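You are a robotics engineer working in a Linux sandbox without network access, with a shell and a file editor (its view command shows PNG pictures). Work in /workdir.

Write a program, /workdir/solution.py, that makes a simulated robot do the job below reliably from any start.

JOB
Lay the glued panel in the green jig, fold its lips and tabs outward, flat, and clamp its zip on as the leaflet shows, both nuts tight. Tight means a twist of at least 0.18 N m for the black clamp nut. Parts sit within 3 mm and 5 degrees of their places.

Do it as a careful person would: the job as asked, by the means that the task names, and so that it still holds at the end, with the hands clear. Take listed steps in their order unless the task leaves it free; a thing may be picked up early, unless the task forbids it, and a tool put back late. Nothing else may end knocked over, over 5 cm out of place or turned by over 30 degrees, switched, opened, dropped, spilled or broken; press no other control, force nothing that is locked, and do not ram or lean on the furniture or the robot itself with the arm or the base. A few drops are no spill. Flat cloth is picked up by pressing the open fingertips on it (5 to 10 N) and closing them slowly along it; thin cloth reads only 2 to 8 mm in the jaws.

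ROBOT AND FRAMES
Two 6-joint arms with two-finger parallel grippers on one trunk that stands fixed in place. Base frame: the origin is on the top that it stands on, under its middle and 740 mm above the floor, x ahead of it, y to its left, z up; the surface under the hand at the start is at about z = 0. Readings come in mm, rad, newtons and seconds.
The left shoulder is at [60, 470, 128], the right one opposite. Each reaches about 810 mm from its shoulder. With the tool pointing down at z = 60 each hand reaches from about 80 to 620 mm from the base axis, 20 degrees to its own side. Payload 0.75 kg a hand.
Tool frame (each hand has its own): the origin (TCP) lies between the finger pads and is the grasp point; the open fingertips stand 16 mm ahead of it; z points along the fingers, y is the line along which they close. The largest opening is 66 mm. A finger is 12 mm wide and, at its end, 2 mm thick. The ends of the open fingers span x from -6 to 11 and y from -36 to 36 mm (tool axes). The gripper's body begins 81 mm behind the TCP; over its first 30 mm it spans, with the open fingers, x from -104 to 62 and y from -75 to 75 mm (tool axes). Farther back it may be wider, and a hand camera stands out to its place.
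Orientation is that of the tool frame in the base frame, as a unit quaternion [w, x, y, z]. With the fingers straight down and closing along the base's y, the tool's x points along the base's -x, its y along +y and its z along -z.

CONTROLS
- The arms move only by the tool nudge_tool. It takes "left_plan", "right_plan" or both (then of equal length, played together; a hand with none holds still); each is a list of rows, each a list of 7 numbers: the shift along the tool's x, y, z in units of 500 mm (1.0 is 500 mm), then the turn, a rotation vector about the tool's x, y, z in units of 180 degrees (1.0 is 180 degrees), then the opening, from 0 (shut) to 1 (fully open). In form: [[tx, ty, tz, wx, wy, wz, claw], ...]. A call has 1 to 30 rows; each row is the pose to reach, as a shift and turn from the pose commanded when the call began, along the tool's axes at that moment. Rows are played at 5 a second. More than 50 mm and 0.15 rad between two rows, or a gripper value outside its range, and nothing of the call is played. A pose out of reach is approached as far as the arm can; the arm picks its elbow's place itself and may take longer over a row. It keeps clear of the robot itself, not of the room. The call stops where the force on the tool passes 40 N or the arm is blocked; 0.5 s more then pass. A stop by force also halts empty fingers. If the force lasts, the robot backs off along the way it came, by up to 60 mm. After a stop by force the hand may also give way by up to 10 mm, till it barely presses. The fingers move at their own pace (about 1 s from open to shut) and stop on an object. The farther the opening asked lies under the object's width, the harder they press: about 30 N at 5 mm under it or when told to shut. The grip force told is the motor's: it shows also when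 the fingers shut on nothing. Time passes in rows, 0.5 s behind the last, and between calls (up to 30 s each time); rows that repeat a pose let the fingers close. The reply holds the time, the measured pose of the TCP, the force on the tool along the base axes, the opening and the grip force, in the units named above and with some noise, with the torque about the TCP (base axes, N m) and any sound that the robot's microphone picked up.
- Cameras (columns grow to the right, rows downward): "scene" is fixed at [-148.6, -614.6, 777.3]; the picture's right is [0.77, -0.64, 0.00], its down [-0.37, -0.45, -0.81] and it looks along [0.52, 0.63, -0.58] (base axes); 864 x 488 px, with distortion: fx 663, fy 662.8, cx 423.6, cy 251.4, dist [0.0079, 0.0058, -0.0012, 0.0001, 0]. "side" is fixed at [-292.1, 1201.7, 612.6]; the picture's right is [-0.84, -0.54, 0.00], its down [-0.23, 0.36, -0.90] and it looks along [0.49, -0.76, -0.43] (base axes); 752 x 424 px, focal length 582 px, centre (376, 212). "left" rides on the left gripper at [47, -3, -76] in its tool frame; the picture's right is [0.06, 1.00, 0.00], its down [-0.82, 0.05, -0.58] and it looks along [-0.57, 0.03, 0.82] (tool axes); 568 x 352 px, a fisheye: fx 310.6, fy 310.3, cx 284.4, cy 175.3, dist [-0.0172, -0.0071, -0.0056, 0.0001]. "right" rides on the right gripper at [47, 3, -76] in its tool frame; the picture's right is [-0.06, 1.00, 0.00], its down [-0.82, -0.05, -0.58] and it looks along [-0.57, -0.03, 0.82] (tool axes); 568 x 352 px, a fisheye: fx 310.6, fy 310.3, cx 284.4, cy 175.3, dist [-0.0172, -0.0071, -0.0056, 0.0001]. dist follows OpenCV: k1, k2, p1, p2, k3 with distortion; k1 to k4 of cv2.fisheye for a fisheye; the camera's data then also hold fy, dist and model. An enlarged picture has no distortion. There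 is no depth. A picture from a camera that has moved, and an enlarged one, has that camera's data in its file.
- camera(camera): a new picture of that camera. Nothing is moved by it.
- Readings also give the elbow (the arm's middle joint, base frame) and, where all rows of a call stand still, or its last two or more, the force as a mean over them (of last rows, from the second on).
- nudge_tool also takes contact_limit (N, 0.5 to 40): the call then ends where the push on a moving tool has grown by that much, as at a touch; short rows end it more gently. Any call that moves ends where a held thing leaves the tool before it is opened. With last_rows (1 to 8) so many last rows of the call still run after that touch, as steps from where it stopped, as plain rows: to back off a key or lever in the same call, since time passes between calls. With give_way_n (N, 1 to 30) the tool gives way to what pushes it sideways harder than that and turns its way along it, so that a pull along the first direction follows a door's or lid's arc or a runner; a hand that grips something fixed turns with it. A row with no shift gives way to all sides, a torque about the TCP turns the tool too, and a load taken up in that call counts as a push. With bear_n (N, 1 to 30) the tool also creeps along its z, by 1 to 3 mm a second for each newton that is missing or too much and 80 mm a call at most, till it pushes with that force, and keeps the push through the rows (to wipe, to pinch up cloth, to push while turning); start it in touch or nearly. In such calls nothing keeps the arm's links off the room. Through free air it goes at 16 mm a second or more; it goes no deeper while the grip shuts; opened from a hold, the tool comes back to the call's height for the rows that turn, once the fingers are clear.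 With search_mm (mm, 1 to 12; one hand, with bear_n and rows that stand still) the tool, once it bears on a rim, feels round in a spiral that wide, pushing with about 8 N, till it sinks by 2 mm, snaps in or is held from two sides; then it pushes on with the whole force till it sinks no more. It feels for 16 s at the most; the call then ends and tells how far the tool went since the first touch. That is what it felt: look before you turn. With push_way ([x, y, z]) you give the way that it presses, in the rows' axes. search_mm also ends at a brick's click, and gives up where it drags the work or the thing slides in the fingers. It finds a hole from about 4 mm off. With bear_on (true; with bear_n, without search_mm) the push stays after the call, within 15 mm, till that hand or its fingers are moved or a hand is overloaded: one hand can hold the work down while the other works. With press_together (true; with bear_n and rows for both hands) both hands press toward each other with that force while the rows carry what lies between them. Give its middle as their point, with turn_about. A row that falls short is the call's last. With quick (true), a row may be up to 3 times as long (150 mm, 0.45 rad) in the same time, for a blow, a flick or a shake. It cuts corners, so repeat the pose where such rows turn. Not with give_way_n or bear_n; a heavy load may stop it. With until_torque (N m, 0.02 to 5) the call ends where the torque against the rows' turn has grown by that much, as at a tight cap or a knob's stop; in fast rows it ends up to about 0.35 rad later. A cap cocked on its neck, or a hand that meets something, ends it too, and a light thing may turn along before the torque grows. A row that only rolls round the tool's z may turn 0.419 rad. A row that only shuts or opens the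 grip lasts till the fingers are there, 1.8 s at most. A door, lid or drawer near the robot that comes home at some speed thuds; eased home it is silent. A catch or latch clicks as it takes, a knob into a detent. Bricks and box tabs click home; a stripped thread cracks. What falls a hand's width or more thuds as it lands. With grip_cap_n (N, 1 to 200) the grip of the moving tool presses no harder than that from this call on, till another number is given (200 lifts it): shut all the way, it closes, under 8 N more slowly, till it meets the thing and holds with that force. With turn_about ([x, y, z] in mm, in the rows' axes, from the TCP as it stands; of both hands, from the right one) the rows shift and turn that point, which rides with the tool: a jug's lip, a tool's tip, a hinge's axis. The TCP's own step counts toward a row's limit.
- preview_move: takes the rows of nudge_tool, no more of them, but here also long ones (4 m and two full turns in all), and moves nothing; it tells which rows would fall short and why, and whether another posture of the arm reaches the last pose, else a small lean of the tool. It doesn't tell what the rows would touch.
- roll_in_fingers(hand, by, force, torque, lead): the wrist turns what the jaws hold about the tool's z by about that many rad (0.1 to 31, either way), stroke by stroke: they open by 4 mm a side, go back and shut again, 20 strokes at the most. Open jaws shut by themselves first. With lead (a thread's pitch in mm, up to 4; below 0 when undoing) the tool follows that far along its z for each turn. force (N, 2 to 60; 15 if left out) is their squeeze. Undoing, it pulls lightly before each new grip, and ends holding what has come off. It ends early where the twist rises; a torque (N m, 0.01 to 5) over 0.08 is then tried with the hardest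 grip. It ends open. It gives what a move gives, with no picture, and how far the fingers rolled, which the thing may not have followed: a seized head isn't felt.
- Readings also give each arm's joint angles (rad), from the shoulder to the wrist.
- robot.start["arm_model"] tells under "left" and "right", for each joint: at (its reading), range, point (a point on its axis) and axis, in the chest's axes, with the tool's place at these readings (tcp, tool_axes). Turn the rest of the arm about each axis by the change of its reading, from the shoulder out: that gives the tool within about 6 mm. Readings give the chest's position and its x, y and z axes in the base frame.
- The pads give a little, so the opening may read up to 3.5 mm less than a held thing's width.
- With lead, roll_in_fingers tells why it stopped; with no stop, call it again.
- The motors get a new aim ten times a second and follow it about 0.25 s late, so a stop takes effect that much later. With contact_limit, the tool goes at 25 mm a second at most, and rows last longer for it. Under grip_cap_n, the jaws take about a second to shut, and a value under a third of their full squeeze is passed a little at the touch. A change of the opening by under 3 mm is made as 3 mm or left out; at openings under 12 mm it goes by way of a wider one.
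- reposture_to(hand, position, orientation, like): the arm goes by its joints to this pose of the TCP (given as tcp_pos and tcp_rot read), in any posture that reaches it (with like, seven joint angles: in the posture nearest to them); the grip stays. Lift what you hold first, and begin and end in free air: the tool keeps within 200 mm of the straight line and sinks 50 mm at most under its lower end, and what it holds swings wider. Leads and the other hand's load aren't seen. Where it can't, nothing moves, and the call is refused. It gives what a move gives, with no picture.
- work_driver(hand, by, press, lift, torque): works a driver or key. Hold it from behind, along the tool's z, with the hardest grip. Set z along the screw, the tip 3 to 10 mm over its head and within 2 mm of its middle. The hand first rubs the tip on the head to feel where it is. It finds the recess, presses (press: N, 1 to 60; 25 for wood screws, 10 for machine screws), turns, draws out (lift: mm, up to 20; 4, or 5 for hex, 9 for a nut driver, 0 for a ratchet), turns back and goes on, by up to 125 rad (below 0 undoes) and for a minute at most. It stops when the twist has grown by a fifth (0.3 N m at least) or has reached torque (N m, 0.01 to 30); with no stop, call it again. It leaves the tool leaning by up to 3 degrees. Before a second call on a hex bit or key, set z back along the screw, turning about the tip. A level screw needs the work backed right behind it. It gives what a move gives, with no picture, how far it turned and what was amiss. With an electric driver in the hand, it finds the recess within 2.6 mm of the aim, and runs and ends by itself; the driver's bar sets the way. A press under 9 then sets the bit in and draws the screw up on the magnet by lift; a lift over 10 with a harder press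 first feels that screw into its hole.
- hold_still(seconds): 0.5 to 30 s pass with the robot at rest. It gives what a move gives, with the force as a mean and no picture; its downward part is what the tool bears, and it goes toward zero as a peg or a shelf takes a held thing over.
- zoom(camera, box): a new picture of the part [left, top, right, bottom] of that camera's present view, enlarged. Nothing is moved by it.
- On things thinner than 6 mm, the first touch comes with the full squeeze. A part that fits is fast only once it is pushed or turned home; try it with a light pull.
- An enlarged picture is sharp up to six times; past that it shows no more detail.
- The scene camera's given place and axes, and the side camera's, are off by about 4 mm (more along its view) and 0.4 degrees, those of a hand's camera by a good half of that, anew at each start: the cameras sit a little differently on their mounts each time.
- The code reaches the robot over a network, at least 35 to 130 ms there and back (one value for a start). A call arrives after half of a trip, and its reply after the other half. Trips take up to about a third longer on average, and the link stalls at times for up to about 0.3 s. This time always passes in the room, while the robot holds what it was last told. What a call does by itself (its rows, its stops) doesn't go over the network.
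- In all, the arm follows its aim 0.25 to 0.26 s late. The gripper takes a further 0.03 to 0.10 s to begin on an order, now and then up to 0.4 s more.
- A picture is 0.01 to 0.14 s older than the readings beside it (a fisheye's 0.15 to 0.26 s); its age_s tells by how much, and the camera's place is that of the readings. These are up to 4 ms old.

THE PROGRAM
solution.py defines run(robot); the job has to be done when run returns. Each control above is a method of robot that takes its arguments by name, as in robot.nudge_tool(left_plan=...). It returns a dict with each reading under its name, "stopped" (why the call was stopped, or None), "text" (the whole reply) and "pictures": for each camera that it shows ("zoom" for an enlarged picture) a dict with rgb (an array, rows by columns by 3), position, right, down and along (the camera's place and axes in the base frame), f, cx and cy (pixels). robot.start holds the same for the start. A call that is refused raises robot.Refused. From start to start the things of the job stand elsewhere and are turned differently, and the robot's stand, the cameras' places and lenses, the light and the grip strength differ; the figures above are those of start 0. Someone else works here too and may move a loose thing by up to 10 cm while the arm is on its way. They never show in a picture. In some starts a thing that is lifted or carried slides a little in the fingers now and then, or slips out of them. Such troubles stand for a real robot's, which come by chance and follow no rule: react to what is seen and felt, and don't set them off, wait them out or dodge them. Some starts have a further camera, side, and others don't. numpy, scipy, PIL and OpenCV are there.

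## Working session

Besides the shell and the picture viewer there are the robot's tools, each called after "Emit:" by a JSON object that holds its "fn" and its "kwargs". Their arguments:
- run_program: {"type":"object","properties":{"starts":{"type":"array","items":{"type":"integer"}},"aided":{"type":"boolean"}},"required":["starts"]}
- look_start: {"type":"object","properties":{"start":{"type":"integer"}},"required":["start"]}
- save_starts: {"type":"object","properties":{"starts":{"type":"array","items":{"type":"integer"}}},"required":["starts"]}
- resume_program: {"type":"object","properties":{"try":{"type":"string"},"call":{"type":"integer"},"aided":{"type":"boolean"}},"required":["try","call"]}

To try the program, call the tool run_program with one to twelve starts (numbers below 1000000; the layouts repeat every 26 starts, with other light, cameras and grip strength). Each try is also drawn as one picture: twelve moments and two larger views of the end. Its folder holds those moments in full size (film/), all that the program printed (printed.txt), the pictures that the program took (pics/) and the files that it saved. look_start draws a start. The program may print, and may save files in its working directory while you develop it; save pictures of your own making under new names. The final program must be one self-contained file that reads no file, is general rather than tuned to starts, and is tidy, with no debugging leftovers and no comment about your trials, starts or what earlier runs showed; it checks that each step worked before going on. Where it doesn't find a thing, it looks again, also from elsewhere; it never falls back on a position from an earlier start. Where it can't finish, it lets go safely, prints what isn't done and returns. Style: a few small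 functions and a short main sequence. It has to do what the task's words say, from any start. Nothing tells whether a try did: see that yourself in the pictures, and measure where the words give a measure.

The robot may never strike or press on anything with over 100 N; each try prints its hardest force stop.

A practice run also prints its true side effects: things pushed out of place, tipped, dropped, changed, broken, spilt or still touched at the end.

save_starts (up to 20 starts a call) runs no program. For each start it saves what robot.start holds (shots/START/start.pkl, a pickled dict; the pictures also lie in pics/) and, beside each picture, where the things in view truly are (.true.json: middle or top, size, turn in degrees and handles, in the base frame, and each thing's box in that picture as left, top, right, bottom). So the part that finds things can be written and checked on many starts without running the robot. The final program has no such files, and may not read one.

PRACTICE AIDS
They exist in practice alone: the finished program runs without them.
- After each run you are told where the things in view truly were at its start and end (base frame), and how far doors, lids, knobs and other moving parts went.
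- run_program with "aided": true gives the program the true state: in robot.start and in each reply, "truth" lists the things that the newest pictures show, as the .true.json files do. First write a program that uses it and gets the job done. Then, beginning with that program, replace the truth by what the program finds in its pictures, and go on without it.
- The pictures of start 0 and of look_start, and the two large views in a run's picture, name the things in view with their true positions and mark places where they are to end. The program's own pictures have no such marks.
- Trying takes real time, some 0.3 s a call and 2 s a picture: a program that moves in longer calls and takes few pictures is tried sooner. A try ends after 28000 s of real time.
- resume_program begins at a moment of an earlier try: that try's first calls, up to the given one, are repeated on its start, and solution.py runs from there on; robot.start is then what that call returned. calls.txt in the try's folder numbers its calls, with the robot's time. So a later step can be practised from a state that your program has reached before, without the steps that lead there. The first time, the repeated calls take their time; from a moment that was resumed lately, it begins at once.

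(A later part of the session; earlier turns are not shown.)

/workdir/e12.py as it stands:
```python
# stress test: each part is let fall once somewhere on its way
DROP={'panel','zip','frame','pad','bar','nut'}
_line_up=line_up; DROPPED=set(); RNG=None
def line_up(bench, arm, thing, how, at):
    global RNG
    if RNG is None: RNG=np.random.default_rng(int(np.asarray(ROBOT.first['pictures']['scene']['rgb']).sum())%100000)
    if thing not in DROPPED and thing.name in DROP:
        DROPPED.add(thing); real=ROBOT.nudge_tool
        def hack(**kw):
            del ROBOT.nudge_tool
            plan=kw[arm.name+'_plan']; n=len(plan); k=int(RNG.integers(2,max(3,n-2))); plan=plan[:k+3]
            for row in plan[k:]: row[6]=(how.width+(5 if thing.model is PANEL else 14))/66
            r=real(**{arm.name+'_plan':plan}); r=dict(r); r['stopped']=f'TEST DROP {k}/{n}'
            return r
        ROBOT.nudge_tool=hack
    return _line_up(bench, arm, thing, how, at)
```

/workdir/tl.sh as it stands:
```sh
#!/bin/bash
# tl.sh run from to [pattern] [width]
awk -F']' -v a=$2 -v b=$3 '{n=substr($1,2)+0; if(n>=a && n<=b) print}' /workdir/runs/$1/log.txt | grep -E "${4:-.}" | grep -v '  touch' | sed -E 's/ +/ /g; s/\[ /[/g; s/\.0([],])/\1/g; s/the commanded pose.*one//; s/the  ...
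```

```bash
cd /workdir
ls runs/060_start80/ck* runs/060_start81/ck* runs/060_start78/ck*; ./tl.sh 060_start81 420 436 'recog|pregr'; ./tl.sh 060_start80 254 262 'recog|pregr'; ./tl.sh 060_start78 293 300 'recog|pregr'
```

```text
runs/060_start78/ck_121.pkl
runs/060_start78/ck_214.pkl
runs/060_start78/ck_22.pkl
runs/060_start78/ck_25.pkl
runs/060_start78/ck_273.pkl
runs/060_start80/ck_112.pkl
runs/060_start80/ck_171.pkl
runs/060_start80/ck_22.pkl
runs/060_start80/ck_233.pkl
runs/060_start80/ck_25.pkl
runs/060_start81/ck_135.pkl
runs/060_start81/ck_23.pkl
runs/060_start81/ck_26.pkl
runs/060_start81/ck_283.pkl
runs/060_start81/ck_342.pkl
runs/060_start81/ck_397.pkl
[423] recognise bar left 2.8 41/196 e19/40 s0.03 False [335.07 114.29 14.17 0. -0. -0.13]
[423] recognise bar left 0.3 57/139 e6/38 s-0.01 False [302.53 151.8 13.98 -0. -0. -0. ]
[423] recognise bar left 0.0 63/131 e12/40 s0.00 False [302.53 71.76 14. 0. -0. -0. ]
[423] recognise bar left 8.6 67/77 e0/6 s0.35 False [415.25 189.26 14.06 -0.05 0.01 5.02]
[425] recognise bar scene 12.7 183/196 e28/40 s0.79 True [420.13 109.27 15.41 -1.77 -4.54 0.67]
[425] recognise bar scene 13.0 152/196 e9/40 s0.93 False [424.93 140.05 13.73 0.02 -0.02 -0.01]
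[425] recognise bar scene 12.7 151/196 e9/40 s0.93 False [420.1 84.95 14.31 0.01 -0.01 0. ]
[427] recognise bar left 8.5 166/196 e16/40 s-0.60 True [425.58 113. 6.52 -0.23 2.81 1.72]
[429] pregrasp 4.4 51/116 e5/20 s-0.02 [425.57 112.98 6.52 -0.23 2.81 1.73]
[433] recognise bar left 7.4 166/196 e16/40 s-0.66 True [425.72 113.19 6.13 -0.42 3.18 1.71]
[435] pregrasp 4.7 52/116 e5/20 s-0.04 [425.71 113.18 6.13 -0.42 3.18 1.71]
[257] recognise pad left 0.0 0/138 e0/22 s0.00 False [326.57 121.29 14. 0. 0. 0.82]
[257] recognise pad left 0.2 70/76 e0/0 s0.07 True [410.89 116.28 16.01 -0.02 -0.3 0.99]
[259] recognise pad left 6.6 118/138 e4/22 s-0.68 False [410.9 116.25 16. -0. 0. 0.99]
[259] recognise pad left 6.5 118/138 e4/22 s-0.67 False [413.37 121.22 16.01 -0. 0. 0. ]
[259] recognise pad left 8.5 119/138 e4/22 s-0.55 False [413.6 93.72 15.98 0. 0. -0. ]
[259] recognise pad left 5.0 103/138 e0/22 s-0.36 False [413.39 148.74 16.01 -0. -0. 0. ]
[261] recognise pad scene 6.7 125/138 e10/22 s0.67 True [410.84 117.47 15.67 -1.74 -2.24 -0.22]
[261] recognise pad scene 6.7 107/138 e1/22 s0.69 False [412.68 87.56 14. 0. 0. 0. ]
[261] recognise pad scene 8.5 123/138 e9/22 s0.70 True [412.53 121.6 13.3 -1.44 -1.92 -0.01]
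[296] recognise pad left 0.0 0/138 e0/22 s0.00 False [333.57 165.86 14. 0. 0. -0.02]
[296] recognise pad left 1.8 66/69 e0/0 s0.20 True [406.64 185.75 20.01 0.77 -0.76 3.36]
[298] recognise pad left 9.1 120/138 e5/22 s-0.65 False [406.68 185.76 20. -0. -0. 3.36]
[298] recognise pad left 8.2 119/138 e4/22 s-0.70 False [411.57 163.3 20.01 0. 0.01 5. ]
[298] recognise pad left 10.1 120/138 e5/22 s-0.66 False [409.7 190.86 19.95 -0. 0. 5. ]
[298] recognise pad left 7.2 102/138 e0/22 s-0.44 False [414.16 135.71 20.01 0. -0. 5. ]
[300] recognise pad scene 3.2 119/138 e9/22 s0.45 True [410.05 165.06 14.9 -1.28 -1.31 2.6 ]
[300] recognise pad scene 5.6 121/138 e11/22 s0.44 True [408.86 158.71 17.57 -0.84 -1.22 2.87]
[300] recognise pad scene 3.0 98/138 e0/22 s0.49 False [407.52 190.03 13.99 -0. 0. 5. ]
```

```bash
cd /workdir; ls; cat mk.sh final.sh; wc -l src/*.py; cp -r src bak/src_060
```

```text
bak
bias.py
cal0.pkl
cal3.pkl
cal4.pkl
cams006.pkl
dev.py
dev_util.py
e1.py
e10.py
e11.py
e12.py
e2.py
e3.py
e4.py
e5.py
e6.py
e7.py
e8.py
e9.py
final.sh
fs.py
geo.py
lg.sh
lib0.py
m1.py
m2.py
m3.py
m4.py
m5.py
m6.py
m7.py
m8.py
m_cal.py
m_col.py
m_fing.py
m_fr.py
m_fr2.py
m_fr3.py
m_jig.py
m_kin.py
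m_kin2.py
m_moved.py
m_parts.py
m_parts2.py
m_parts3.py
m_reach.py
m_scene.py
m_set.py
m_shape.py
m_sl.py
m_tip.py
m_tip2.py
m_tip3.py
m_zip.py
mk.sh
mv.py
off.py
off2.py
pics
replay28.py
rs.py
runs
shots
solution.py
src
start0
tipcal.pkl
tl.sh
tr.py
v
x_common.py
#!/bin/bash
# usage: mk.sh exp.py  -> solution.py = src/* + dev.py + exp
cd /workdir; cat src/*.py dev.py "$@" > solution.py; python3 -c "import ast;ast.parse(open('solution.py').read())"
#!/bin/bash
cd /workdir; cat src/*.py | grep -v '#DEV$' > solution.py; python3 -c "import ast;ast.parse(open('solution.py').read())"; wc solution.py
  105 src/a_base.py
  103 src/b_models.py
  314 src/c_vision.py
  234 src/d_arm.py
  202 src/e_find.py
  273 src/f_job.py
  140 src/g_nuts.py
   34 src/h_main.py
 1405 total
```

```bash
cd /workdir; cat src/a_base.py src/b_models.py
```

```text
"""Zip window job: lay the panel in the jig, fold its flaps, stack zip, frame, pad and bar, tighten the nuts.

Lengths are mm, poses are 4x4 matrices.  Every thing has its own frame: z up from its underside, y along its length.
Models of the things are fitted to the edges in the pictures.  One Kalman filter holds their poses together with the
arms' joint offsets and the cameras' mounting errors, so each picture also calibrates the arm that took it.
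"""
from contextlib import suppress

import cv2
import numpy as np
from scipy.spatial import ConvexHull
from scipy.spatial.transform import Rotation

inv = np.linalg.inv
norm = np.linalg.norm
rad = np.radians


class Failed(Exception):
    """A step can't be finished."""


class OutOfReach(Failed):
    """An arm can't get to a pose; it hasn't moved."""


# ---------------------------------------------------------------- geometry

def pose(rotation=None, position=(0, 0, 0)):
    T = np.eye(4)
    T[:3, 3] = position
    if rotation is not None:
        u, _, vt = np.linalg.svd(rotation)
        T[:3, :3] = u @ vt
    return T


def shift(x=0.0, y=0.0, z=0.0):
    return pose(None, (x, y, z))


def turn(axis, degrees):
    return pose(Rotation.from_euler(axis, degrees, degrees=True).as_matrix())


def from_step(step):
    """Pose from a shift and a rotation vector."""
    T = shift(*step[:3])
    T[:3, :3] = cv2.Rodrigues(np.array(step[3:], float))[0]
    return T


def to_step(T):
    return np.r_[T[:3, 3], Rotation.from_matrix(T[:3, :3]).as_rotvec()]


def apply(T, points):
    return np.asarray(points, float) @ T[:3, :3].T + T[:3, 3]


def adjoint(T):
    R = T[:3, :3]
    return np.block([[R, np.cross(T[:3, 3], R.T).T], [np.zeros((3, 3)), R]])


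def yaw_of(T):
    return np.degrees(np.arctan2(T[1, 0], T[0, 0]))


def tilt_of(T):
    return np.degrees(np.arccos(np.clip(abs(T[2, 2]), 0, 1)))


def wrap(degrees, period=360):
    return (degrees + period / 2) % period - period / 2


def level(T, z):
    """The pose laid flat at height z."""
    return shift(T[0, 3], T[1, 3], z) @ turn('z', yaw_of(T))


def between(A, B, part):
    return A @ from_step(part * to_step(inv(A) @ B))


def rectangle(half_x, half_y, x=0.0, y=0.0, radius=0.0):
    """Counter-clockwise outline, with rounded corners if a radius is given."""
    outline = []
    for k, (sx, sy) in enumerate([(1, 1), (-1, 1), (-1, -1), (1, -1)]):
        for a in rad(90 * k + np.linspace(0, 90, 7 if radius else 1)):
            outline.append((x + sx * (half_x - radius) + radius * np.cos(a),
                            y + sy * (half_y - radius) + radius * np.sin(a)))
    return np.array(outline)


def circle(radius, x=0.0, y=0.0, corners=12):
    a = np.arange(corners) * 2 * np.pi / corners
    return np.c_[x + radius * np.cos(a), y + radius * np.sin(a)]


def lifted(outline, z):
    return np.c_[outline, np.full(len(outline), float(z))]


# ---------------------------------------------------------------- what the things look like

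def ramp(value, low, high):
    return np.clip((value - low) / (high - low), 0, 1)


# How well a pixel fits a colour.  The arguments are logarithms relative to the table's colour:
# brightness, red over green, blue over green.
COLOURS = {
    'green': lambda l, r, b: ramp(-r, .10, .22) * ramp(-r - b, .08, .22) * ramp(-l, .05, .25),
    'red': lambda l, r, b: ramp(r, .38, .55) * ramp(r + b, .2, .4),
    'black': lambda l, r, b: ramp(-l, .65, .95) * (1 - ramp(abs(r), .14, .26)),
    'charcoal': lambda l, r, b: ramp(-l, .4, .6) * (1 - ramp(abs(r), .12, .22)) * ramp(np.maximum(b, -.2 * l - .15), .03, .08),
    'pale': lambda l, r, b: ramp(b - r, .03, .09) * ramp(l, -.6, -.4) * ramp(b, -.02, .03),
    'white': lambda l, r, b: ramp(l + 1.5 * b, .08, .22) * ramp(l, -.15, 0),
    'metal': lambda l, r, b: ramp(b - r, .01, .06) * ramp(l, -.85, -.6) * ramp(r, -.2, -.12),
    'dark': lambda l, r, b: ramp(-l, .5, .8),
    'bright': lambda l, r, b: ramp(l, -1.0, -.7),
}
SHADES = {'black': -1, 'charcoal': -1, 'metal': 1}    # darker than their own shadows; lighter than the grey panel


class Outline:
    """Edges of an upright prism, with a colour on their left.  Seen sides of a solid one count as that colour."""

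    def __init__(self, corners, top, colour, bottom=None, closed=True, beyond=None, spacing=4.0):
        corners = np.array([(*corner, top)[:3] for corner in corners], float)
        self.bottom, self.colour, self.beyond = bottom, colour, beyond
        points, ways = [], []
        for a, b in list(zip(corners, np.roll(corners, -1, 0)))[:None if closed else -1]:
            count = max(1, int(norm(b - a) / spacing), min(12, int(norm(b - a) / 2.5)))
            points += [a + (b - a) * (k + .5) / count for k in range(count)]
            ways += [(b - a) / norm(b - a)] * count
        self.points, self.ways = np.array(points), np.array(ways)
        self.ends = abs(self.ways[:, 0]) > .7

    def seen_from(self, eye):
        points = self.points.copy()
        if self.bottom is not None:
            points[np.cross(eye - points, self.ways)[:, 2] > 0, 2] = self.bottom
        return points


class Model:
    def __init__(self, name, colour, corners, height, outlines, hole=None):
        self.name, self.colour, self.corners, self.height = name, colour, np.array(corners), height
        self.outlines, self.hole = outlines, hole
        self.hull = ConvexHull(np.r_[lifted(corners, 0), lifted(corners, height)]).equations


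JIG_TOP, REST_TOP, STUD_Y, STUD_TOP, BLOCK_TOP = 20.0, 14.0, 135.0, 53.4, 31.3
WINDOW_X, WINDOW_HALF_LENGTH, WINDOW_HALF_WIDTH = 30.5, 86.0, 6.5


def jig_model():
    corners = [(53.3, -155.5), (53.3, 155.5), (-114.3, 155.5), (-114.3, 40.5), (-70.3, 40.5), (-70.3, -40.5),
               (-114.3, -40.5), (-114.3, -155.5)]
    outlines = [Outline(corners, JIG_TOP - .5, 'green', 0, beyond='bright')]
    for s in (1, -1):
        block = s * np.array([(-22, 107), (-22, 149), (22, 149), (22, 107)])
        outlines.append(Outline(block, BLOCK_TOP, 'green', closed=False, beyond='bright'))
        outlines += [Outline(circle(4.85, x, s * 142)[::-1], JIG_TOP + .5, 'green', beyond='bright')
                     for x in (-100.5, 39.5)]
    return Model('jig', 'green', corners, JIG_TOP, outlines)


def strip_model(name, colour, half_x, half_y, height, solid, slot=None, holes=()):
    corners = rectangle(half_x, half_y)
    outlines = [Outline(corners, height, colour, 0 if solid else None)] + [Outline(h[::-1], height, colour) for h in holes]
    return Model(name, colour.split()[0], corners, height, outlines, slot)


def panel_model():
    corners = rectangle(69.5, 105, radius=22)
    return Model('panel', 'pale', corners, 1.2, [Outline(corners, 1.2, 'pale')], rectangle(6.5, 86, WINDOW_X))


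def nut_model():
    return Model('nut', 'charcoal', circle(14), 15, [Outline(circle(13.62, corners=24), 15, 'charcoal', 0)])


def fingertips_model():
    """The inner edges of the fully open fingers, in the tool's frame."""
    edge = np.array([(7.6, 33.1, 16), (-1.6, 33.1, 16), (-8.4, 34.9, -4)])
    outlines = [Outline(corners, 0, 'dark', closed=False, spacing=9) for corners in (edge, edge[::-1] * (1, -1, 1))]
    return Model('fingertips', 'dark', rectangle(5, 33), 16, outlines)


JIG, PANEL, NUT, FINGERTIPS = jig_model(), panel_model(), nut_model(), fingertips_model()
POCKET = Model('pocket', None, rectangle(18, 8, 0, 119), BLOCK_TOP, [])
SLOT = rectangle(5.8, 85)
ZIP = strip_model('zip', 'black', 15, 116, 1, True)
FRAME = strip_model('frame', 'white pale', 17, 98, 2, True, SLOT, [SLOT])
PAD = strip_model('pad', 'red', 14.7, 116, 6, True, SLOT)
BAR = strip_model('bar', 'metal', 16, 149, 8, False, holes=[circle(3.5, 0, y) for y in (STUD_Y, -STUD_Y)])

# The finger on the tool's +y side, measured from the inner edge of its tip.
TIP_X, TIP_Z = 3.0, 16.0
FINGER = ConvexHull([(TIP_X + s * x, y, z) for s in (1, -1) for x, y, z in
                     [(5.2, 0, TIP_Z), (5.2, 1.5, TIP_Z), (29, 4, -46), (29, 22, -46), (32, 4, -54), (32, 23, -54),
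                      (22, 5, -81), (22, 23, -81)]]).equations
```

```bash
cd /workdir; cat src/c_vision.py src/d_arm.py
```

```text
# ---------------------------------------------------------------- pictures

class Picture:
    """One picture with its lens.  Camera axes: x right, y down, z along the view."""

    def __init__(self, data):
        self.lens = {k: v for k, v in data.items() if k != 'rgb'}
        self.told = pose(np.c_[data['right'], data['down'], data['along']], data['position'])
        self.rgb = cv2.GaussianBlur(np.asarray(data['rgb'], np.float32), (0, 0), .6)
        self.size = np.array(self.rgb.shape[1::-1])
        self.tones, self.maps = None, {}

    def project(self, points):
        lens, (x, y, z) = self.lens, np.moveaxis(points, -1, 0)
        k, r = lens.get('dist', np.zeros(5)), np.maximum(np.hypot(x, y), 1e-9)
        if lens.get('model') == 'fisheye':
            t = np.minimum(np.arctan2(r, z), 1.4)
            s = t * (1 + k[0] * t ** 2 + k[1] * t ** 4 + k[2] * t ** 6 + k[3] * t ** 8) / r
            a, b = x * s, y * s
        else:
            a, b = x / np.maximum(z, .2 * r), y / np.maximum(z, .2 * r)
            r2 = np.minimum(a * a + b * b, 1)
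            s = 1 + k[0] * r2 + k[1] * r2 ** 2 + k[4] * r2 ** 3
            a, b = (a * s + 2 * k[2] * a * b + k[3] * (r2 + 2 * a * a),
                    b * s + 2 * k[3] * a * b + k[2] * (r2 + 2 * b * b))
        return np.stack([lens['cx'] + lens['f'] * a, lens['cy'] + lens.get('fy', lens['f']) * b], -1)

    def rays(self, pixels):
        """Approximate directions of view."""
        a, b = np.moveaxis((pixels - (self.lens['cx'], self.lens['cy'])) / self.lens['f'], -1, 0)
        if self.lens.get('model') != 'fisheye':
            return np.stack([a, b, np.ones_like(a)], -1)
        r, k = np.maximum(np.hypot(a, b), 1e-9), self.lens['dist']
        t = r / (1 + k[0] * r ** 2 + k[1] * r ** 4 + k[2] * r ** 6)
        return np.stack([a * np.sin(t) / r, b * np.sin(t) / r, np.cos(t)], -1)

    @staticmethod
    def sample(image, pixels):
        pixels = pixels.astype(np.float32)
        return cv2.remap(image, pixels[..., 0], pixels[..., 1], cv2.INTER_LINEAR)

    def table_colour(self):
        """The commonest bright colour on the table's plane."""
        grid = np.mgrid[100:560:8, -350:520:8, 0:1].reshape(3, -1).T
        pixels = self.project(apply(inv(self.told), grid))
        colours = self.sample(self.rgb, pixels[None, ((pixels > 1) & (pixels < self.size - 2)).all(1)])[0] + 1
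        colours = colours[colours.mean(1) > .7 * np.percentile(colours.mean(1), 85)]
        hues = np.log(colours[:, [0, 2]] / colours[:, [1]])
        near = norm(hues[:, None] - hues[None, ::3], axis=2) < .03
        return np.median(colours[::3][near[near.sum(1).argmax()]], 0)

    def balance(self, table):
        scaled = (self.rgb + 6) / (table + 6).astype(np.float32)
        red, green, blue = np.moveaxis(np.log(scaled), -1, 0)
        self.tones = (np.log(scaled.mean(2)), red - green, blue - green)

    def colour(self, name):
        if name not in self.maps:
            self.maps[name] = COLOURS[name](*self.tones).astype(np.float32)
        return self.maps[name]

    def clear_of(self, solids, margin=1.5):
        """1 where none of the solids (pose in camera axes, hull planes) is in view."""
        grid = np.stack(np.meshgrid(np.arange(1.5, self.size[0], 4), np.arange(1.5, self.size[1], 4)), -1)
        rays, clear = self.rays(grid), np.ones(grid.shape[:2], np.float32)
        for T, planes in solids:
            rate = rays @ (T[:3, :3] @ planes[:, :3].T)
            reach = -(planes[:, :3] @ inv(T)[:3, 3] + planes[:, 3] - margin) / np.where(rate == 0, 1e-9, rate)
            clear[np.where(rate < 0, reach, 0).max(-1) < np.where(rate >= 0, reach, np.inf).min(-1)] = 0
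        return cv2.resize(cv2.erode(clear, None), tuple(self.size), interpolation=cv2.INTER_NEAREST)

    def find_edges(self, outline, pixels, normals, reach, clear):
        """Along each normal, the strongest edge with the outline's colour on its inner side only."""
        steps = np.arange(-np.ceil(reach.max()) - 3, np.ceil(reach.max()) + 3.1, .5)
        lines = pixels[:, None] + steps[:, None] * normals[:, None]
        along = (normals[:, ::-1] * (1, -1))[:, None]

        def profile(image):
            return sum(self.sample(image, lines + k * along) for k in (-1, 0, 1)) / 3

        rgb, free = profile(self.rgb), profile(clear) > .99
        colours = np.array([profile(self.colour(name)) for name in outline.colour.split()])
        slope = norm(rgb[:, 7:-5] - rgb[:, 5:-7], axis=2)
        contrast = (colours[..., 1:-11] - colours[..., 11:-1]).max(0)
        if outline.colour in SHADES:
            light = profile(self.tones[0]) * SHADES[outline.colour]
            contrast = np.maximum(contrast, colours[0, :, 1:-11] * ramp(light[:, 3:-9] - light[:, 9:-3], .08, .22))
        score = slope * np.clip(contrast - .3, 0, .5) * 2 * free[:, :-12] * free[:, 12:]
        if outline.beyond:
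            score *= profile(self.colour(outline.beyond))[:, 11:-1]
        steps = steps[6:-6]
        score *= (slope >= np.roll(slope, 1, 1)) & (slope >= np.roll(slope, -1, 1)) & (abs(steps) <= reach[:, None])
        score *= np.exp(-.5 * (steps / reach[:, None]) ** 2)
        i, j = np.arange(len(score)), score[:, 1:-1].argmax(1) + 1
        before, peak, after = slope[i, j - 1], slope[i, j], slope[i, j + 1]
        offsets = steps[j] + np.clip(.25 * (before - after) / (before - 2 * peak + after - 1e-6), -.25, .25)
        middle = len(steps) // 2
        return offsets, score[i, j] > 2.5, free[:, middle] & free[:, middle + 12]


# ---------------------------------------------------------------- what the robot believes

class Belief:
    """Joint covariance of the small errors of everything that is estimated; each part owns a block of it.

    The first entry is the swell: by how many pixels blur moves a thing's edges outward in the picture at hand."""

    def __init__(self):
        self.parts, self.cov = [], np.zeros((1, 1))

    def add(self, part, spread):
        start = len(self.cov)
        self.cov = np.pad(self.cov, (0, len(spread)))
        part.block = np.arange(start, len(self.cov))
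        self.parts.append(part)
        self.loosen(part.block, spread)

    def loosen(self, block, spread, keep=0.0):
        """Keep only a share of what is known about a block."""
        self.cov[block, :] *= keep
        self.cov[:, block] *= keep
        self.cov[block, block] += (1 - keep ** 2) * np.square(spread)

    def correct(self, step):
        for part in self.parts:
            part.correct(step[part.block])

    def gain(self, rates, noise):
        return self.cov @ rates.T @ inv(rates @ self.cov @ rates.T + np.diag(np.square(noise)))

    def observe(self, indices, values, noise):
        """Learn that some of the errors have these values, unless that is most unlikely."""
        if values @ np.linalg.solve(self.cov[np.ix_(indices, indices)] + np.diag(np.square(noise)), values) > 20:
            return False
        gain = self.gain(np.eye(len(self.cov))[indices], noise)
        self.cov = self.cov - gain @ self.cov[indices]
        self.correct(gain @ values)
        return True


class Thing:
    """A thing's pose: in the base frame, or in the tool frame of the hand that holds it."""

    def __init__(self, belief, model):
        self.belief, self.model, self.name = belief, model, model.name
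        self.local, self.holder, self.known = np.eye(4), None, False
        belief.add(self, np.zeros(6))

    @property
    def pose(self):
        return self.holder.tool() @ self.local if self.holder else self.local

    @property
    def solid(self):
        return self.pose, self.model.hull

    def put(self, local, spread, holder=None):
        """Spread: mm along its x, y, z, then degrees about them."""
        self.local, self.holder, self.known = local, holder, True
        self.belief.loosen(self.block, np.r_[spread[:3], rad(spread[3:])])

    def correct(self, step):
        self.local = self.local @ from_step(step)

    def reverse(self):
        """It lies the other way round."""
        self.local, signs = self.local @ turn('z', 180), np.ones(len(self.belief.cov))
        signs[self.block] = (-1, -1, 1, -1, -1, 1)
        self.belief.cov = self.belief.cov * np.outer(signs, signs)

    def doubt(self, spread):
        """It may have moved by about so much."""
        self.belief.cov[self.block, self.block] += np.square(np.r_[spread[:3], rad(spread[3:])])

    def rests_at(self, z):
        """Whether it seems to lie flat at this height; if so, take it that it does."""
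        step = to_step(inv(self.local) @ level(self.local, z))[2:5]
        return self.belief.observe(self.block[2:5], step, [.2, rad(.1), rad(.2)])


class Camera:
    """A fixed camera; its mounting error is estimated."""

    def __init__(self, robot, belief, name):
        self.robot, self.belief, self.name = robot, belief, name
        self.mount, self.table = np.eye(4), Picture(robot.start['pictures'][name]).table_colour()
        belief.add(self, self.first_spread())

    def first_spread(self):
        return np.r_[4, 4, 7, rad([.4, .4, .4])]

    def correct(self, step):
        self.mount = self.mount @ from_step(step)

    def take(self):
        picture = Picture(self.robot.camera(camera=self.name)['pictures'][self.name])
        picture.balance(self.table)
        return picture

    def eye(self, picture):
        return picture.told @ self.mount

    def blockers(self):
        return []

    def sensitivity(self, picture, thing):
        """How the errors move a thing in the camera's axes."""
        rates = np.zeros((6, len(self.belief.cov)))
        rates[:, self.block[:6]] = -np.eye(6)
        rates[:, thing.block] = adjoint(inv(self.eye(picture)) @ thing.pose)
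        return rates


def clear_view(camera, picture, solids):
    eye = inv(camera.eye(picture))
    return picture.clear_of([(eye @ T, planes) for T, planes in solids])


def match_edges(camera, picture, thing, clear, cov, widest):
    """The thing's edges as found in the picture: rates, offsets from the model (px), and which are found, in view, ends."""
    T, rates = inv(camera.eye(picture)) @ thing.pose, camera.sensitivity(picture, thing)
    matches = []
    for outline in thing.model.outlines:
        points = apply(T, outline.seen_from(inv(T)[:3, 3]))
        pixels = picture.project(points)
        slopes = np.stack([picture.project(points + .1 * e) - pixels for e in np.eye(3)], -1) / .1
        ways = np.einsum('nij,nj->ni', slopes, outline.ways @ T[:3, :3].T)
        normals = ways[:, ::-1] * (-1, 1) / (norm(ways, axis=1, keepdims=True) + 1e-9)
        inside = ((pixels > -widest) & (pixels < picture.size + widest)).all(1) & (points[:, 2] > 10)
        if inside.any():
            pull = np.einsum('ni,nij->nj', normals, slopes)[inside]
            rows = np.c_[pull, np.cross(points[inside], pull)] @ rates
            rows[:, 0] = 1
            reach = np.clip(3 * np.sqrt(abs(((rows @ cov) * rows).sum(1))) + .4 * widest, 2.5, widest)
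            edges = picture.find_edges(outline, pixels[inside], normals[inside], reach, clear)
            matches.append((rows, *edges, outline.ends[inside]))
    if not matches:
        return np.zeros((0, len(cov))), np.zeros(0), *np.zeros((3, 0), bool)
    return [np.concatenate(column) for column in zip(*matches)]


def fit(camera, picture, thing, covers=(), first_step=None, least=.45, widest=30):
    """Update the belief so that the thing's model lies on the picture's edges; undone unless it fits.

    The thing may be hidden by the fingers and by the covers."""
    belief = camera.belief
    belief.loosen([0], [.3])
    total = np.zeros(len(belief.cov)) if first_step is None else first_step.copy()
    belief.correct(total)
    clear = clear_view(camera, picture, list(covers) + camera.blockers() * (thing.model is not FINGERTIPS))
    for reach in [r for r in (30, 22, 16, 11, 8, 6, 4, 3, 2.5, 2.5) if r <= widest]:
        rows, offsets, found, shown, ends = match_edges(camera, picture, thing, clear, belief.cov, reach)
        offsets, step = offsets - total[0], np.zeros(len(total))
        for scale in (reach / 2, reach / 4, reach / 5):
            weights = found / (1 + ((offsets - rows @ step) / scale) ** 2) / max(reach / 3, 1) ** 2
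            system = np.eye(len(total)) + belief.cov @ (rows.T * weights) @ rows
            step = np.linalg.solve(system, belief.cov @ (rows.T * weights) @ (offsets + rows @ total)) - total
        belief.correct(step)
        total += step
    surprise = total @ np.linalg.solve(belief.cov + 1e-10 * np.eye(len(total)), total)
    hits = found & (abs(offsets - rows @ step) < 1)
    camera.report = f'{surprise:.1f} {hits.sum()}/{shown.sum()} e{hits[ends].sum()}/{shown[ends].sum()} s{total[0]:.2f}'  #DEV
    shares = [hits[group].sum() / shown[group].sum() for group in (ends, ~ends) if shown[group].sum() > 3]
    if surprise > 60 or hits.sum() < 8 or sum(shares) <= least * len(shares) or hits[ends].sum() < .3 * shown[ends].sum() - 1.5:
        belief.correct(-total)
        return False
    cov = np.linalg.solve(system, belief.cov)
    belief.cov = (cov + cov.T) / 2
    return True


def candidates(camera, picture, model, z, centre, radius, yaws, count=3):
    """Poses at height z, within a radius of a centre, at which the picture shows the model's colour and outline."""
    cell = 1.0 if model is NUT else 2.5
    half = int((abs(model.corners).max() * 1.3 + 14) / cell)
    span = np.arange(-int(radius / cell) - half, int(radius / cell) + half + 1) * cell
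    xs, ys = np.meshgrid(centre[0] + span, centre[1] + span)
    eye = inv(camera.eye(picture))
    pixels = picture.project(apply(eye, np.stack([xs, ys, np.full_like(xs, z + model.height * .6)], -1)))
    clear = picture.sample(clear_view(camera, picture, camera.blockers()), pixels)
    votes = (2 * picture.sample(picture.colour(model.colour), pixels) - 1) * clear
    best, best_yaw = np.full(xs.shape, -9.0), np.zeros(xs.shape)
    for yaw in yaws:
        body = np.zeros((2 * half + 1,) * 2, np.uint8)
        for outline, value in ((model.corners, 1), (model.hole, 0)):
            if outline is not None:
                corners = (apply(turn('z', yaw), lifted(outline, 0))[:, :2] / cell + half) * 16
                cv2.fillPoly(body, [corners.astype(np.int32)], value, shift=4)
        grown = cv2.dilate(body, cv2.getStructuringElement(cv2.MORPH_ELLIPSE, (2 * int(12 / cell) + 1,) * 2)) - body
        score = cv2.filter2D(votes, -1, body / body.sum() - grown / grown.sum(), borderType=cv2.BORDER_CONSTANT) / 2
        best_yaw[score > best] = yaw
        best = np.maximum(best, score)
    best[np.hypot(xs - centre[0], ys - centre[1]) > radius] = -9
    poses = []
    while len(poses) < count and best.max() > .25:
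        k = np.unravel_index(best.argmax(), best.shape)
        poses.append(shift(xs[k], ys[k], z) @ turn('z', best_yaw[k]))
        camera.scores = ([] if len(poses) == 1 else camera.scores) + [round(float(best[k]), 2)]  #DEV
        best[np.hypot(xs - xs[k], ys - ys[k]) < 26] = -9
    return poses


def step_to_see(camera, picture, thing, seen):
    """The likeliest correction of the belief that makes the thing appear at the pose where it is seen."""
    rates = (adjoint(inv(thing.pose) @ camera.eye(picture)) @ camera.sensitivity(picture, thing))[[0, 1, 5]]
    return camera.belief.gain(rates, [1, 1, rad(1)]) @ to_step(inv(thing.pose) @ seen)[[0, 1, 5]]


def look_up(camera, picture, image, points):
    """The image's values at a grid of points (base frame); not a number where they are hidden."""
    pixels = picture.project(apply(inv(camera.eye(picture)), points))
    values = picture.sample(image, pixels)
    values[picture.sample(clear_view(camera, picture, camera.blockers()), pixels) < .99] = np.nan
    return values
# ---------------------------------------------------------------- arms

DOWN = turn('y', 180)
JOINTS = [0, 1, 3, 4, 5, 6]                           # the readings' third joint doesn't exist on these arms
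LOOSE = rad([.05, .08, .1, .1, .15, .1])              # part of the joints' error that changes with the posture
MAX_OPENING = 66.0
WRIST, ARM_LENGTH = 200.0, 606.0                      # from the wrist to the TCP, and from the shoulder to the wrist
SAFE_HEIGHT = 85.0                                    # fingertips at this height pass over all but the leaflet
LEAFLET_FOOT, LEAFLET_SLOPE = 180.0, .7               # it stands behind the jig, at this x or more, and leans back


class Arm(Camera):
    """An arm with its hand camera.  Poses are those of the true tool, with the joints' offsets taken into account."""

    def __init__(self, robot, belief, name, jig):
        super().__init__(robot, belief, name)
        self.jig, model = jig, robot.start['arm_model'][name]
        self.axes = np.array(model['axis'])[JOINTS]
        self.axes /= norm(self.axes, axis=1, keepdims=True)
        self.pivots = np.array(model['point'])[JOINTS] + robot.start['chest position']
        self.home = np.array(model['at'])[JOINTS]
        self.home_tool = pose(np.array(model['tool_axes']).T, np.add(model['tcp'], robot.start['chest position']))
        self.limits = np.array(model['range'])[JOINTS]
        self.offsets, self.loose = np.zeros(6), np.zeros(6)
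        self.bias = np.zeros(6)
        self.opening = MAX_OPENING
        self.read(robot.start)
        self.command, self.pictured = self.joints, self.joints
        self.on_tool = inv(self.forward(self.joints)[0]) @ Picture(robot.start['pictures'][name]).told
        self.tips = Thing(belief, FINGERTIPS)

    def first_spread(self):
        return np.r_[2, 2, 3, rad([.25] * 3), rad([1.5, 1.2, 1.2, 2.5, 2, 2.5]), LOOSE]

    def correct(self, step):
        super().correct(step[:6])
        self.offsets, self.loose = self.offsets + step[6:12], self.loose + step[12:]

    def forward(self, joints):
        """The tool's pose and each joint's twist in the base frame."""
        T, twists = np.eye(4), []
        for axis, pivot, angle in zip(self.axes, self.pivots, joints - self.home):
            way = T[:3, :3] @ axis
            twists.append(np.r_[np.cross(apply(T, pivot), way), way])
            T = T @ shift(*pivot) @ from_step(np.r_[0, 0, 0, axis * angle]) @ shift(*-pivot)
        return T @ self.home_tool, np.array(twists).T

    def inverse(self, target, joints):
        for _ in range(40):
            T, twists = self.forward(joints)
            step = np.linalg.solve(adjoint(inv(T)) @ twists, to_step(inv(T) @ target))
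            joints = joints + step * min(1, .3 / (abs(step).max() + 1e-12))
            if abs(step).max() < 1e-4:
                return joints
        return None

    def read(self, reply):
        """The joint angles are told coarsely; the tool's pose refines them."""
        w, x, y, z = reply[self.name + '_tcp_rot']
        told = pose(Rotation.from_quat([x, y, z, w]).as_matrix(), reply[self.name + '_tcp_pos'])
        joints = np.array(reply[self.name + '_joint angles'])[JOINTS]
        T, twists = self.forward(joints)
        weights = np.r_[[rad(.5)] * 3, [1] * 3]
        rows = weights[:, None] * (adjoint(inv(T)) @ twists)
        self.joints = joints + np.linalg.solve(rows.T @ rows + np.eye(6), rows.T @ (weights * to_step(inv(T) @ told)))
        self.width = reply[self.name + '_gripper_width']
        self.force = np.array(reply[self.name + '_contact_force'])  #DEV
        self.twist = reply[self.name + '_wrist_torque'][2]
        self.reply = reply

    def error(self):
        return self.offsets + self.loose

    def tool(self):
        return self.forward(self.joints + self.error())[0]

    def take(self):
        keep = np.exp(-norm(self.joints - self.pictured) / .3 - .05)
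        self.belief.loosen(self.block[12:], LOOSE, keep)
        self.loose, self.pictured = self.loose * keep, self.joints
        picture = super().take()
        if not self.tips.known and self.width > MAX_OPENING - .3:
            self.tips.put(np.eye(4), [.4, .15, .2, .2, .4, .2], self)
            self.tips.known = fit(self, picture, self.tips, least=.7)
            note('tips', self.name, self.report, self.tips.known, st(self.mount), st(self.tips.local))  #DEV
        return picture

    def eye(self, picture):
        return self.tool() @ self.on_tool @ self.mount

    def blockers(self):
        return [(self.tool() @ np.diag([1, s, 1, 1]) @ shift(y=self.width / 2), FINGER) for s in (1, -1)]

    def sensitivity(self, picture, thing):
        rates = super().sensitivity(picture, thing)
        if thing.holder is not self:
            twists = adjoint(inv(self.eye(picture))) @ self.forward(self.joints + self.error())[1]
            rates[:, self.block[6:]] = -np.c_[twists, twists]
        return rates

    def route(self, targets, pace):
        """Joint readings along straight lines through the targets, one for each row."""
        joints = self.joints + self.error()
        T, path = self.forward(joints)[0], []
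        for target in targets:
            step = to_step(inv(T) @ target)
            count = int(np.ceil(max(norm(step[:3]) / pace, norm(step[3:]) / min(.11, pace / 100), 1e-6)))
            for k in range(1, count + 1):
                joints = self.inverse(between(T, target, k / count), joints)
                if joints is None or not self.allows(joints - self.error()):
                    raise OutOfReach(f"the {self.name} hand can't reach its place")
                path.append(joints - self.error())
            T = target
        return path

    def allows(self, joints, margin=.03):
        return (joints > self.limits[:, 0] + margin).all() and (joints < self.limits[:, 1] - margin).all()

    def azimuth(self, T):
        x, y, _ = apply(T, (0, 0, -WRIST)) - self.pivots[1]
        return np.degrees(np.arctan2(y, x))

    def reaches(self, T, bend=16.0):
        """Whether the tool gets to this pose in the usual posture, with the elbow bent by at least so many degrees."""
        if norm(apply(T, (0, 0, -WRIST)) - self.pivots[1]) > ARM_LENGTH * np.cos(rad(bend) / 2):
            return False
        joints = self.inverse(T, np.array([rad(self.azimuth(T)) * self.axes[0, 2], .2, 1.7, 0, 1.25, 0]))
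        return joints is not None and joints[4] > .3 and self.allows(joints - self.error(), .12)

    def raised(self, T):
        """The pose lifted to the safe height, and drawn toward the shoulder as far as the arm needs it."""
        behind = (inv(self.jig.pose) @ T)[0, 3] - LEAFLET_FOOT if self.jig.known else -np.inf
        height = np.clip(90 + behind / LEAFLET_SLOPE, SAFE_HEIGHT, 185)
        T = shift(z=max(0, height - apply(T, (0, 0, TIP_Z))[2])) @ T
        out = apply(T, (0, 0, -WRIST)) - self.pivots[1]
        spare = np.sqrt(max((ARM_LENGTH - 6) ** 2 - out[2] ** 2, 1)) - norm(out[:2])
        return shift(*out[:2] / norm(out[:2]) * min(spare, 0)) @ T

    def travel(self, target, opening=None, pace=40.0):
        """Go up, across and down, turning the way round that the wrist allows."""
        ends = [self.raised(self.tool()), self.raised(target)]
        first, last = [self.azimuth(T) + wrap(yaw_of(T @ DOWN) - self.azimuth(T)) for T in ends]
        unturned = turn('z', first - last) @ ends[1]
        count, way = int(abs(last - first) / 18) + 1, []
        for part in np.linspace(0, 1, count + 1):
            T = turn('z', part * (last - first)) @ between(ends[0], unturned, part)
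            T[:3, 3] = ends[0][:3, 3] + part * (ends[1][:3, 3] - ends[0][:3, 3])
            way.append(self.raised(T))
        self.move(*way, target, pace=pace, opening=opening)

    def friction(self, joints):
        """The command that holds these angles without strain, and how far each joint trails it either way."""
        reach = norm((self.forward(joints)[0][:3, 3] - self.pivots[0])[:2])
        return joints + self.bias - rad([0, .003 * reach - .6, 0, 0, 0, 0]), rad([.13, .5 + .0012 * reach, .42, .17, .22, .2])

    def send(self, commands, opening=None, **options):
        """Play rows of joint commands.  False if the call was stopped."""
        self.opening = self.opening if opening is None else opening
        claw = float(np.clip(self.opening / MAX_OPENING, 0, 1))
        aims = [self.forward(self.command)[0]]
        for command in commands:
            last, T = aims[-1], self.forward(command)[0]
            step = to_step(inv(last) @ T)
            count = int(max(norm(step[:3]) / 48, norm(step[3:]) / .145)) + 1
            aims += [between(last, T, k / count) for k in range(1, count + 1)]
        for k in range(0, len(aims) - 1, 30):
            rows = [to_step(inv(aims[k]) @ T) / (500, 500, 500, np.pi, np.pi, np.pi) for T in aims[k + 1:k + 31]]
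            self.read(self.robot.nudge_tool(**{self.name + '_plan': [[*row.tolist(), claw] for row in rows]}, **options))
            if self.reply['stopped']:
                self.command = self.joints
                return False
        self.command = commands[-1]
        return True

    def follow(self, path, opening=None, free=True, **options):
        """Go through joint readings, leading each joint by its friction.  In free air, learn from where it ends."""
        start, commands = self.joints, []
        lead = self.command - self.friction(start)[0]
        for last, joints in zip([start] + path, path):
            middle, play = self.friction(joints)
            lead = np.clip(lead + (joints - last) * play / rad(.04), -play, play)
            commands.append(middle + lead)
        done = self.send(commands + [commands[-1], commands[-1], middle] * free, opening, **options)
        if done and free:
            self.bias += (joints - self.joints) * (abs(lead) >= play) * (.8 if norm(joints - start) > .1 else .4)
        return done

    def move(self, *targets, pace=40.0, opening=None, free=True):
        if not self.follow(self.route(targets, pace), opening, free):
            raise Failed(f'the {self.name} hand was stopped: {self.reply["stopped"]}')

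    def touch(self, target):
        """Go to the target in short steps, or till the hand is held back; then it stops pushing."""
        start = self.tool()
        way, slack = (target - start)[:3, 3], rad(.7) * norm((start[:3, 3] - self.pivots[0])[:2])
        aim = done = 0
        while done < norm(way) - 1:
            aim += min(3.5, norm(way) - done)
            self.follow(self.route([between(start, target, aim / norm(way))], 2), free=False)
            before, done = done, (self.tool() - start)[:3, 3] @ way / norm(way)
            note('  touch', round(aim, 1), round(done, 1), self.force)  #DEV
            if self.reply['stopped'] or (aim - done > slack and done - before < 1.8):
                break
        self.send([self.friction(self.joints)[0]])

    def settle(self, target, within=.5, levers=(40, 40, 120), tries=6):
        """Bring the fingertips to the target.  Joints stick and jump, so small errors are left to the wrist."""
        weights = np.r_[1, 1, .4, levers]
        for _ in range(tries):
            T, twists = self.forward(self.joints + self.error())
            tip = inv(T @ shift(z=TIP_Z))
            miss, rates = to_step(tip @ target @ shift(z=TIP_Z)), adjoint(tip) @ twists
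            if norm(weights * miss) < within:
                break
            used = (abs(np.linalg.solve(rates, miss)) > rad(.2)) | (np.arange(6) > 2)
            step = np.zeros(6)
            step[used] = np.linalg.lstsq(weights[:, None] * rates[:, used], weights * miss, rcond=None)[0]
            step[abs(step) < rad(.05)] = 0
            if not step.any() or not self.follow([self.joints + step]):
                break

    def roll(self, angle, **options):
        """Turn the wrist alone, clockwise as seen from behind the tool.  False if the call was stopped."""
        count = int(abs(angle) / .4) + 1
        rows = [[0, 0, 0, 0, 0, float(angle * k / count / np.pi), self.opening / MAX_OPENING] for k in range(1, count + 1)]
        self.read(self.robot.nudge_tool(**{self.name + '_plan': rows}, **options))
        self.command = self.joints if self.reply['stopped'] else self.command - np.eye(6)[5] * angle
        return not self.reply['stopped']

    def grip(self, opening, rows=4, **options):
        self.send([self.command] * rows, opening, **options)

    def holds(self, width):
        return self.opening == 0 and abs(self.width - width + 1) < 3.5
```

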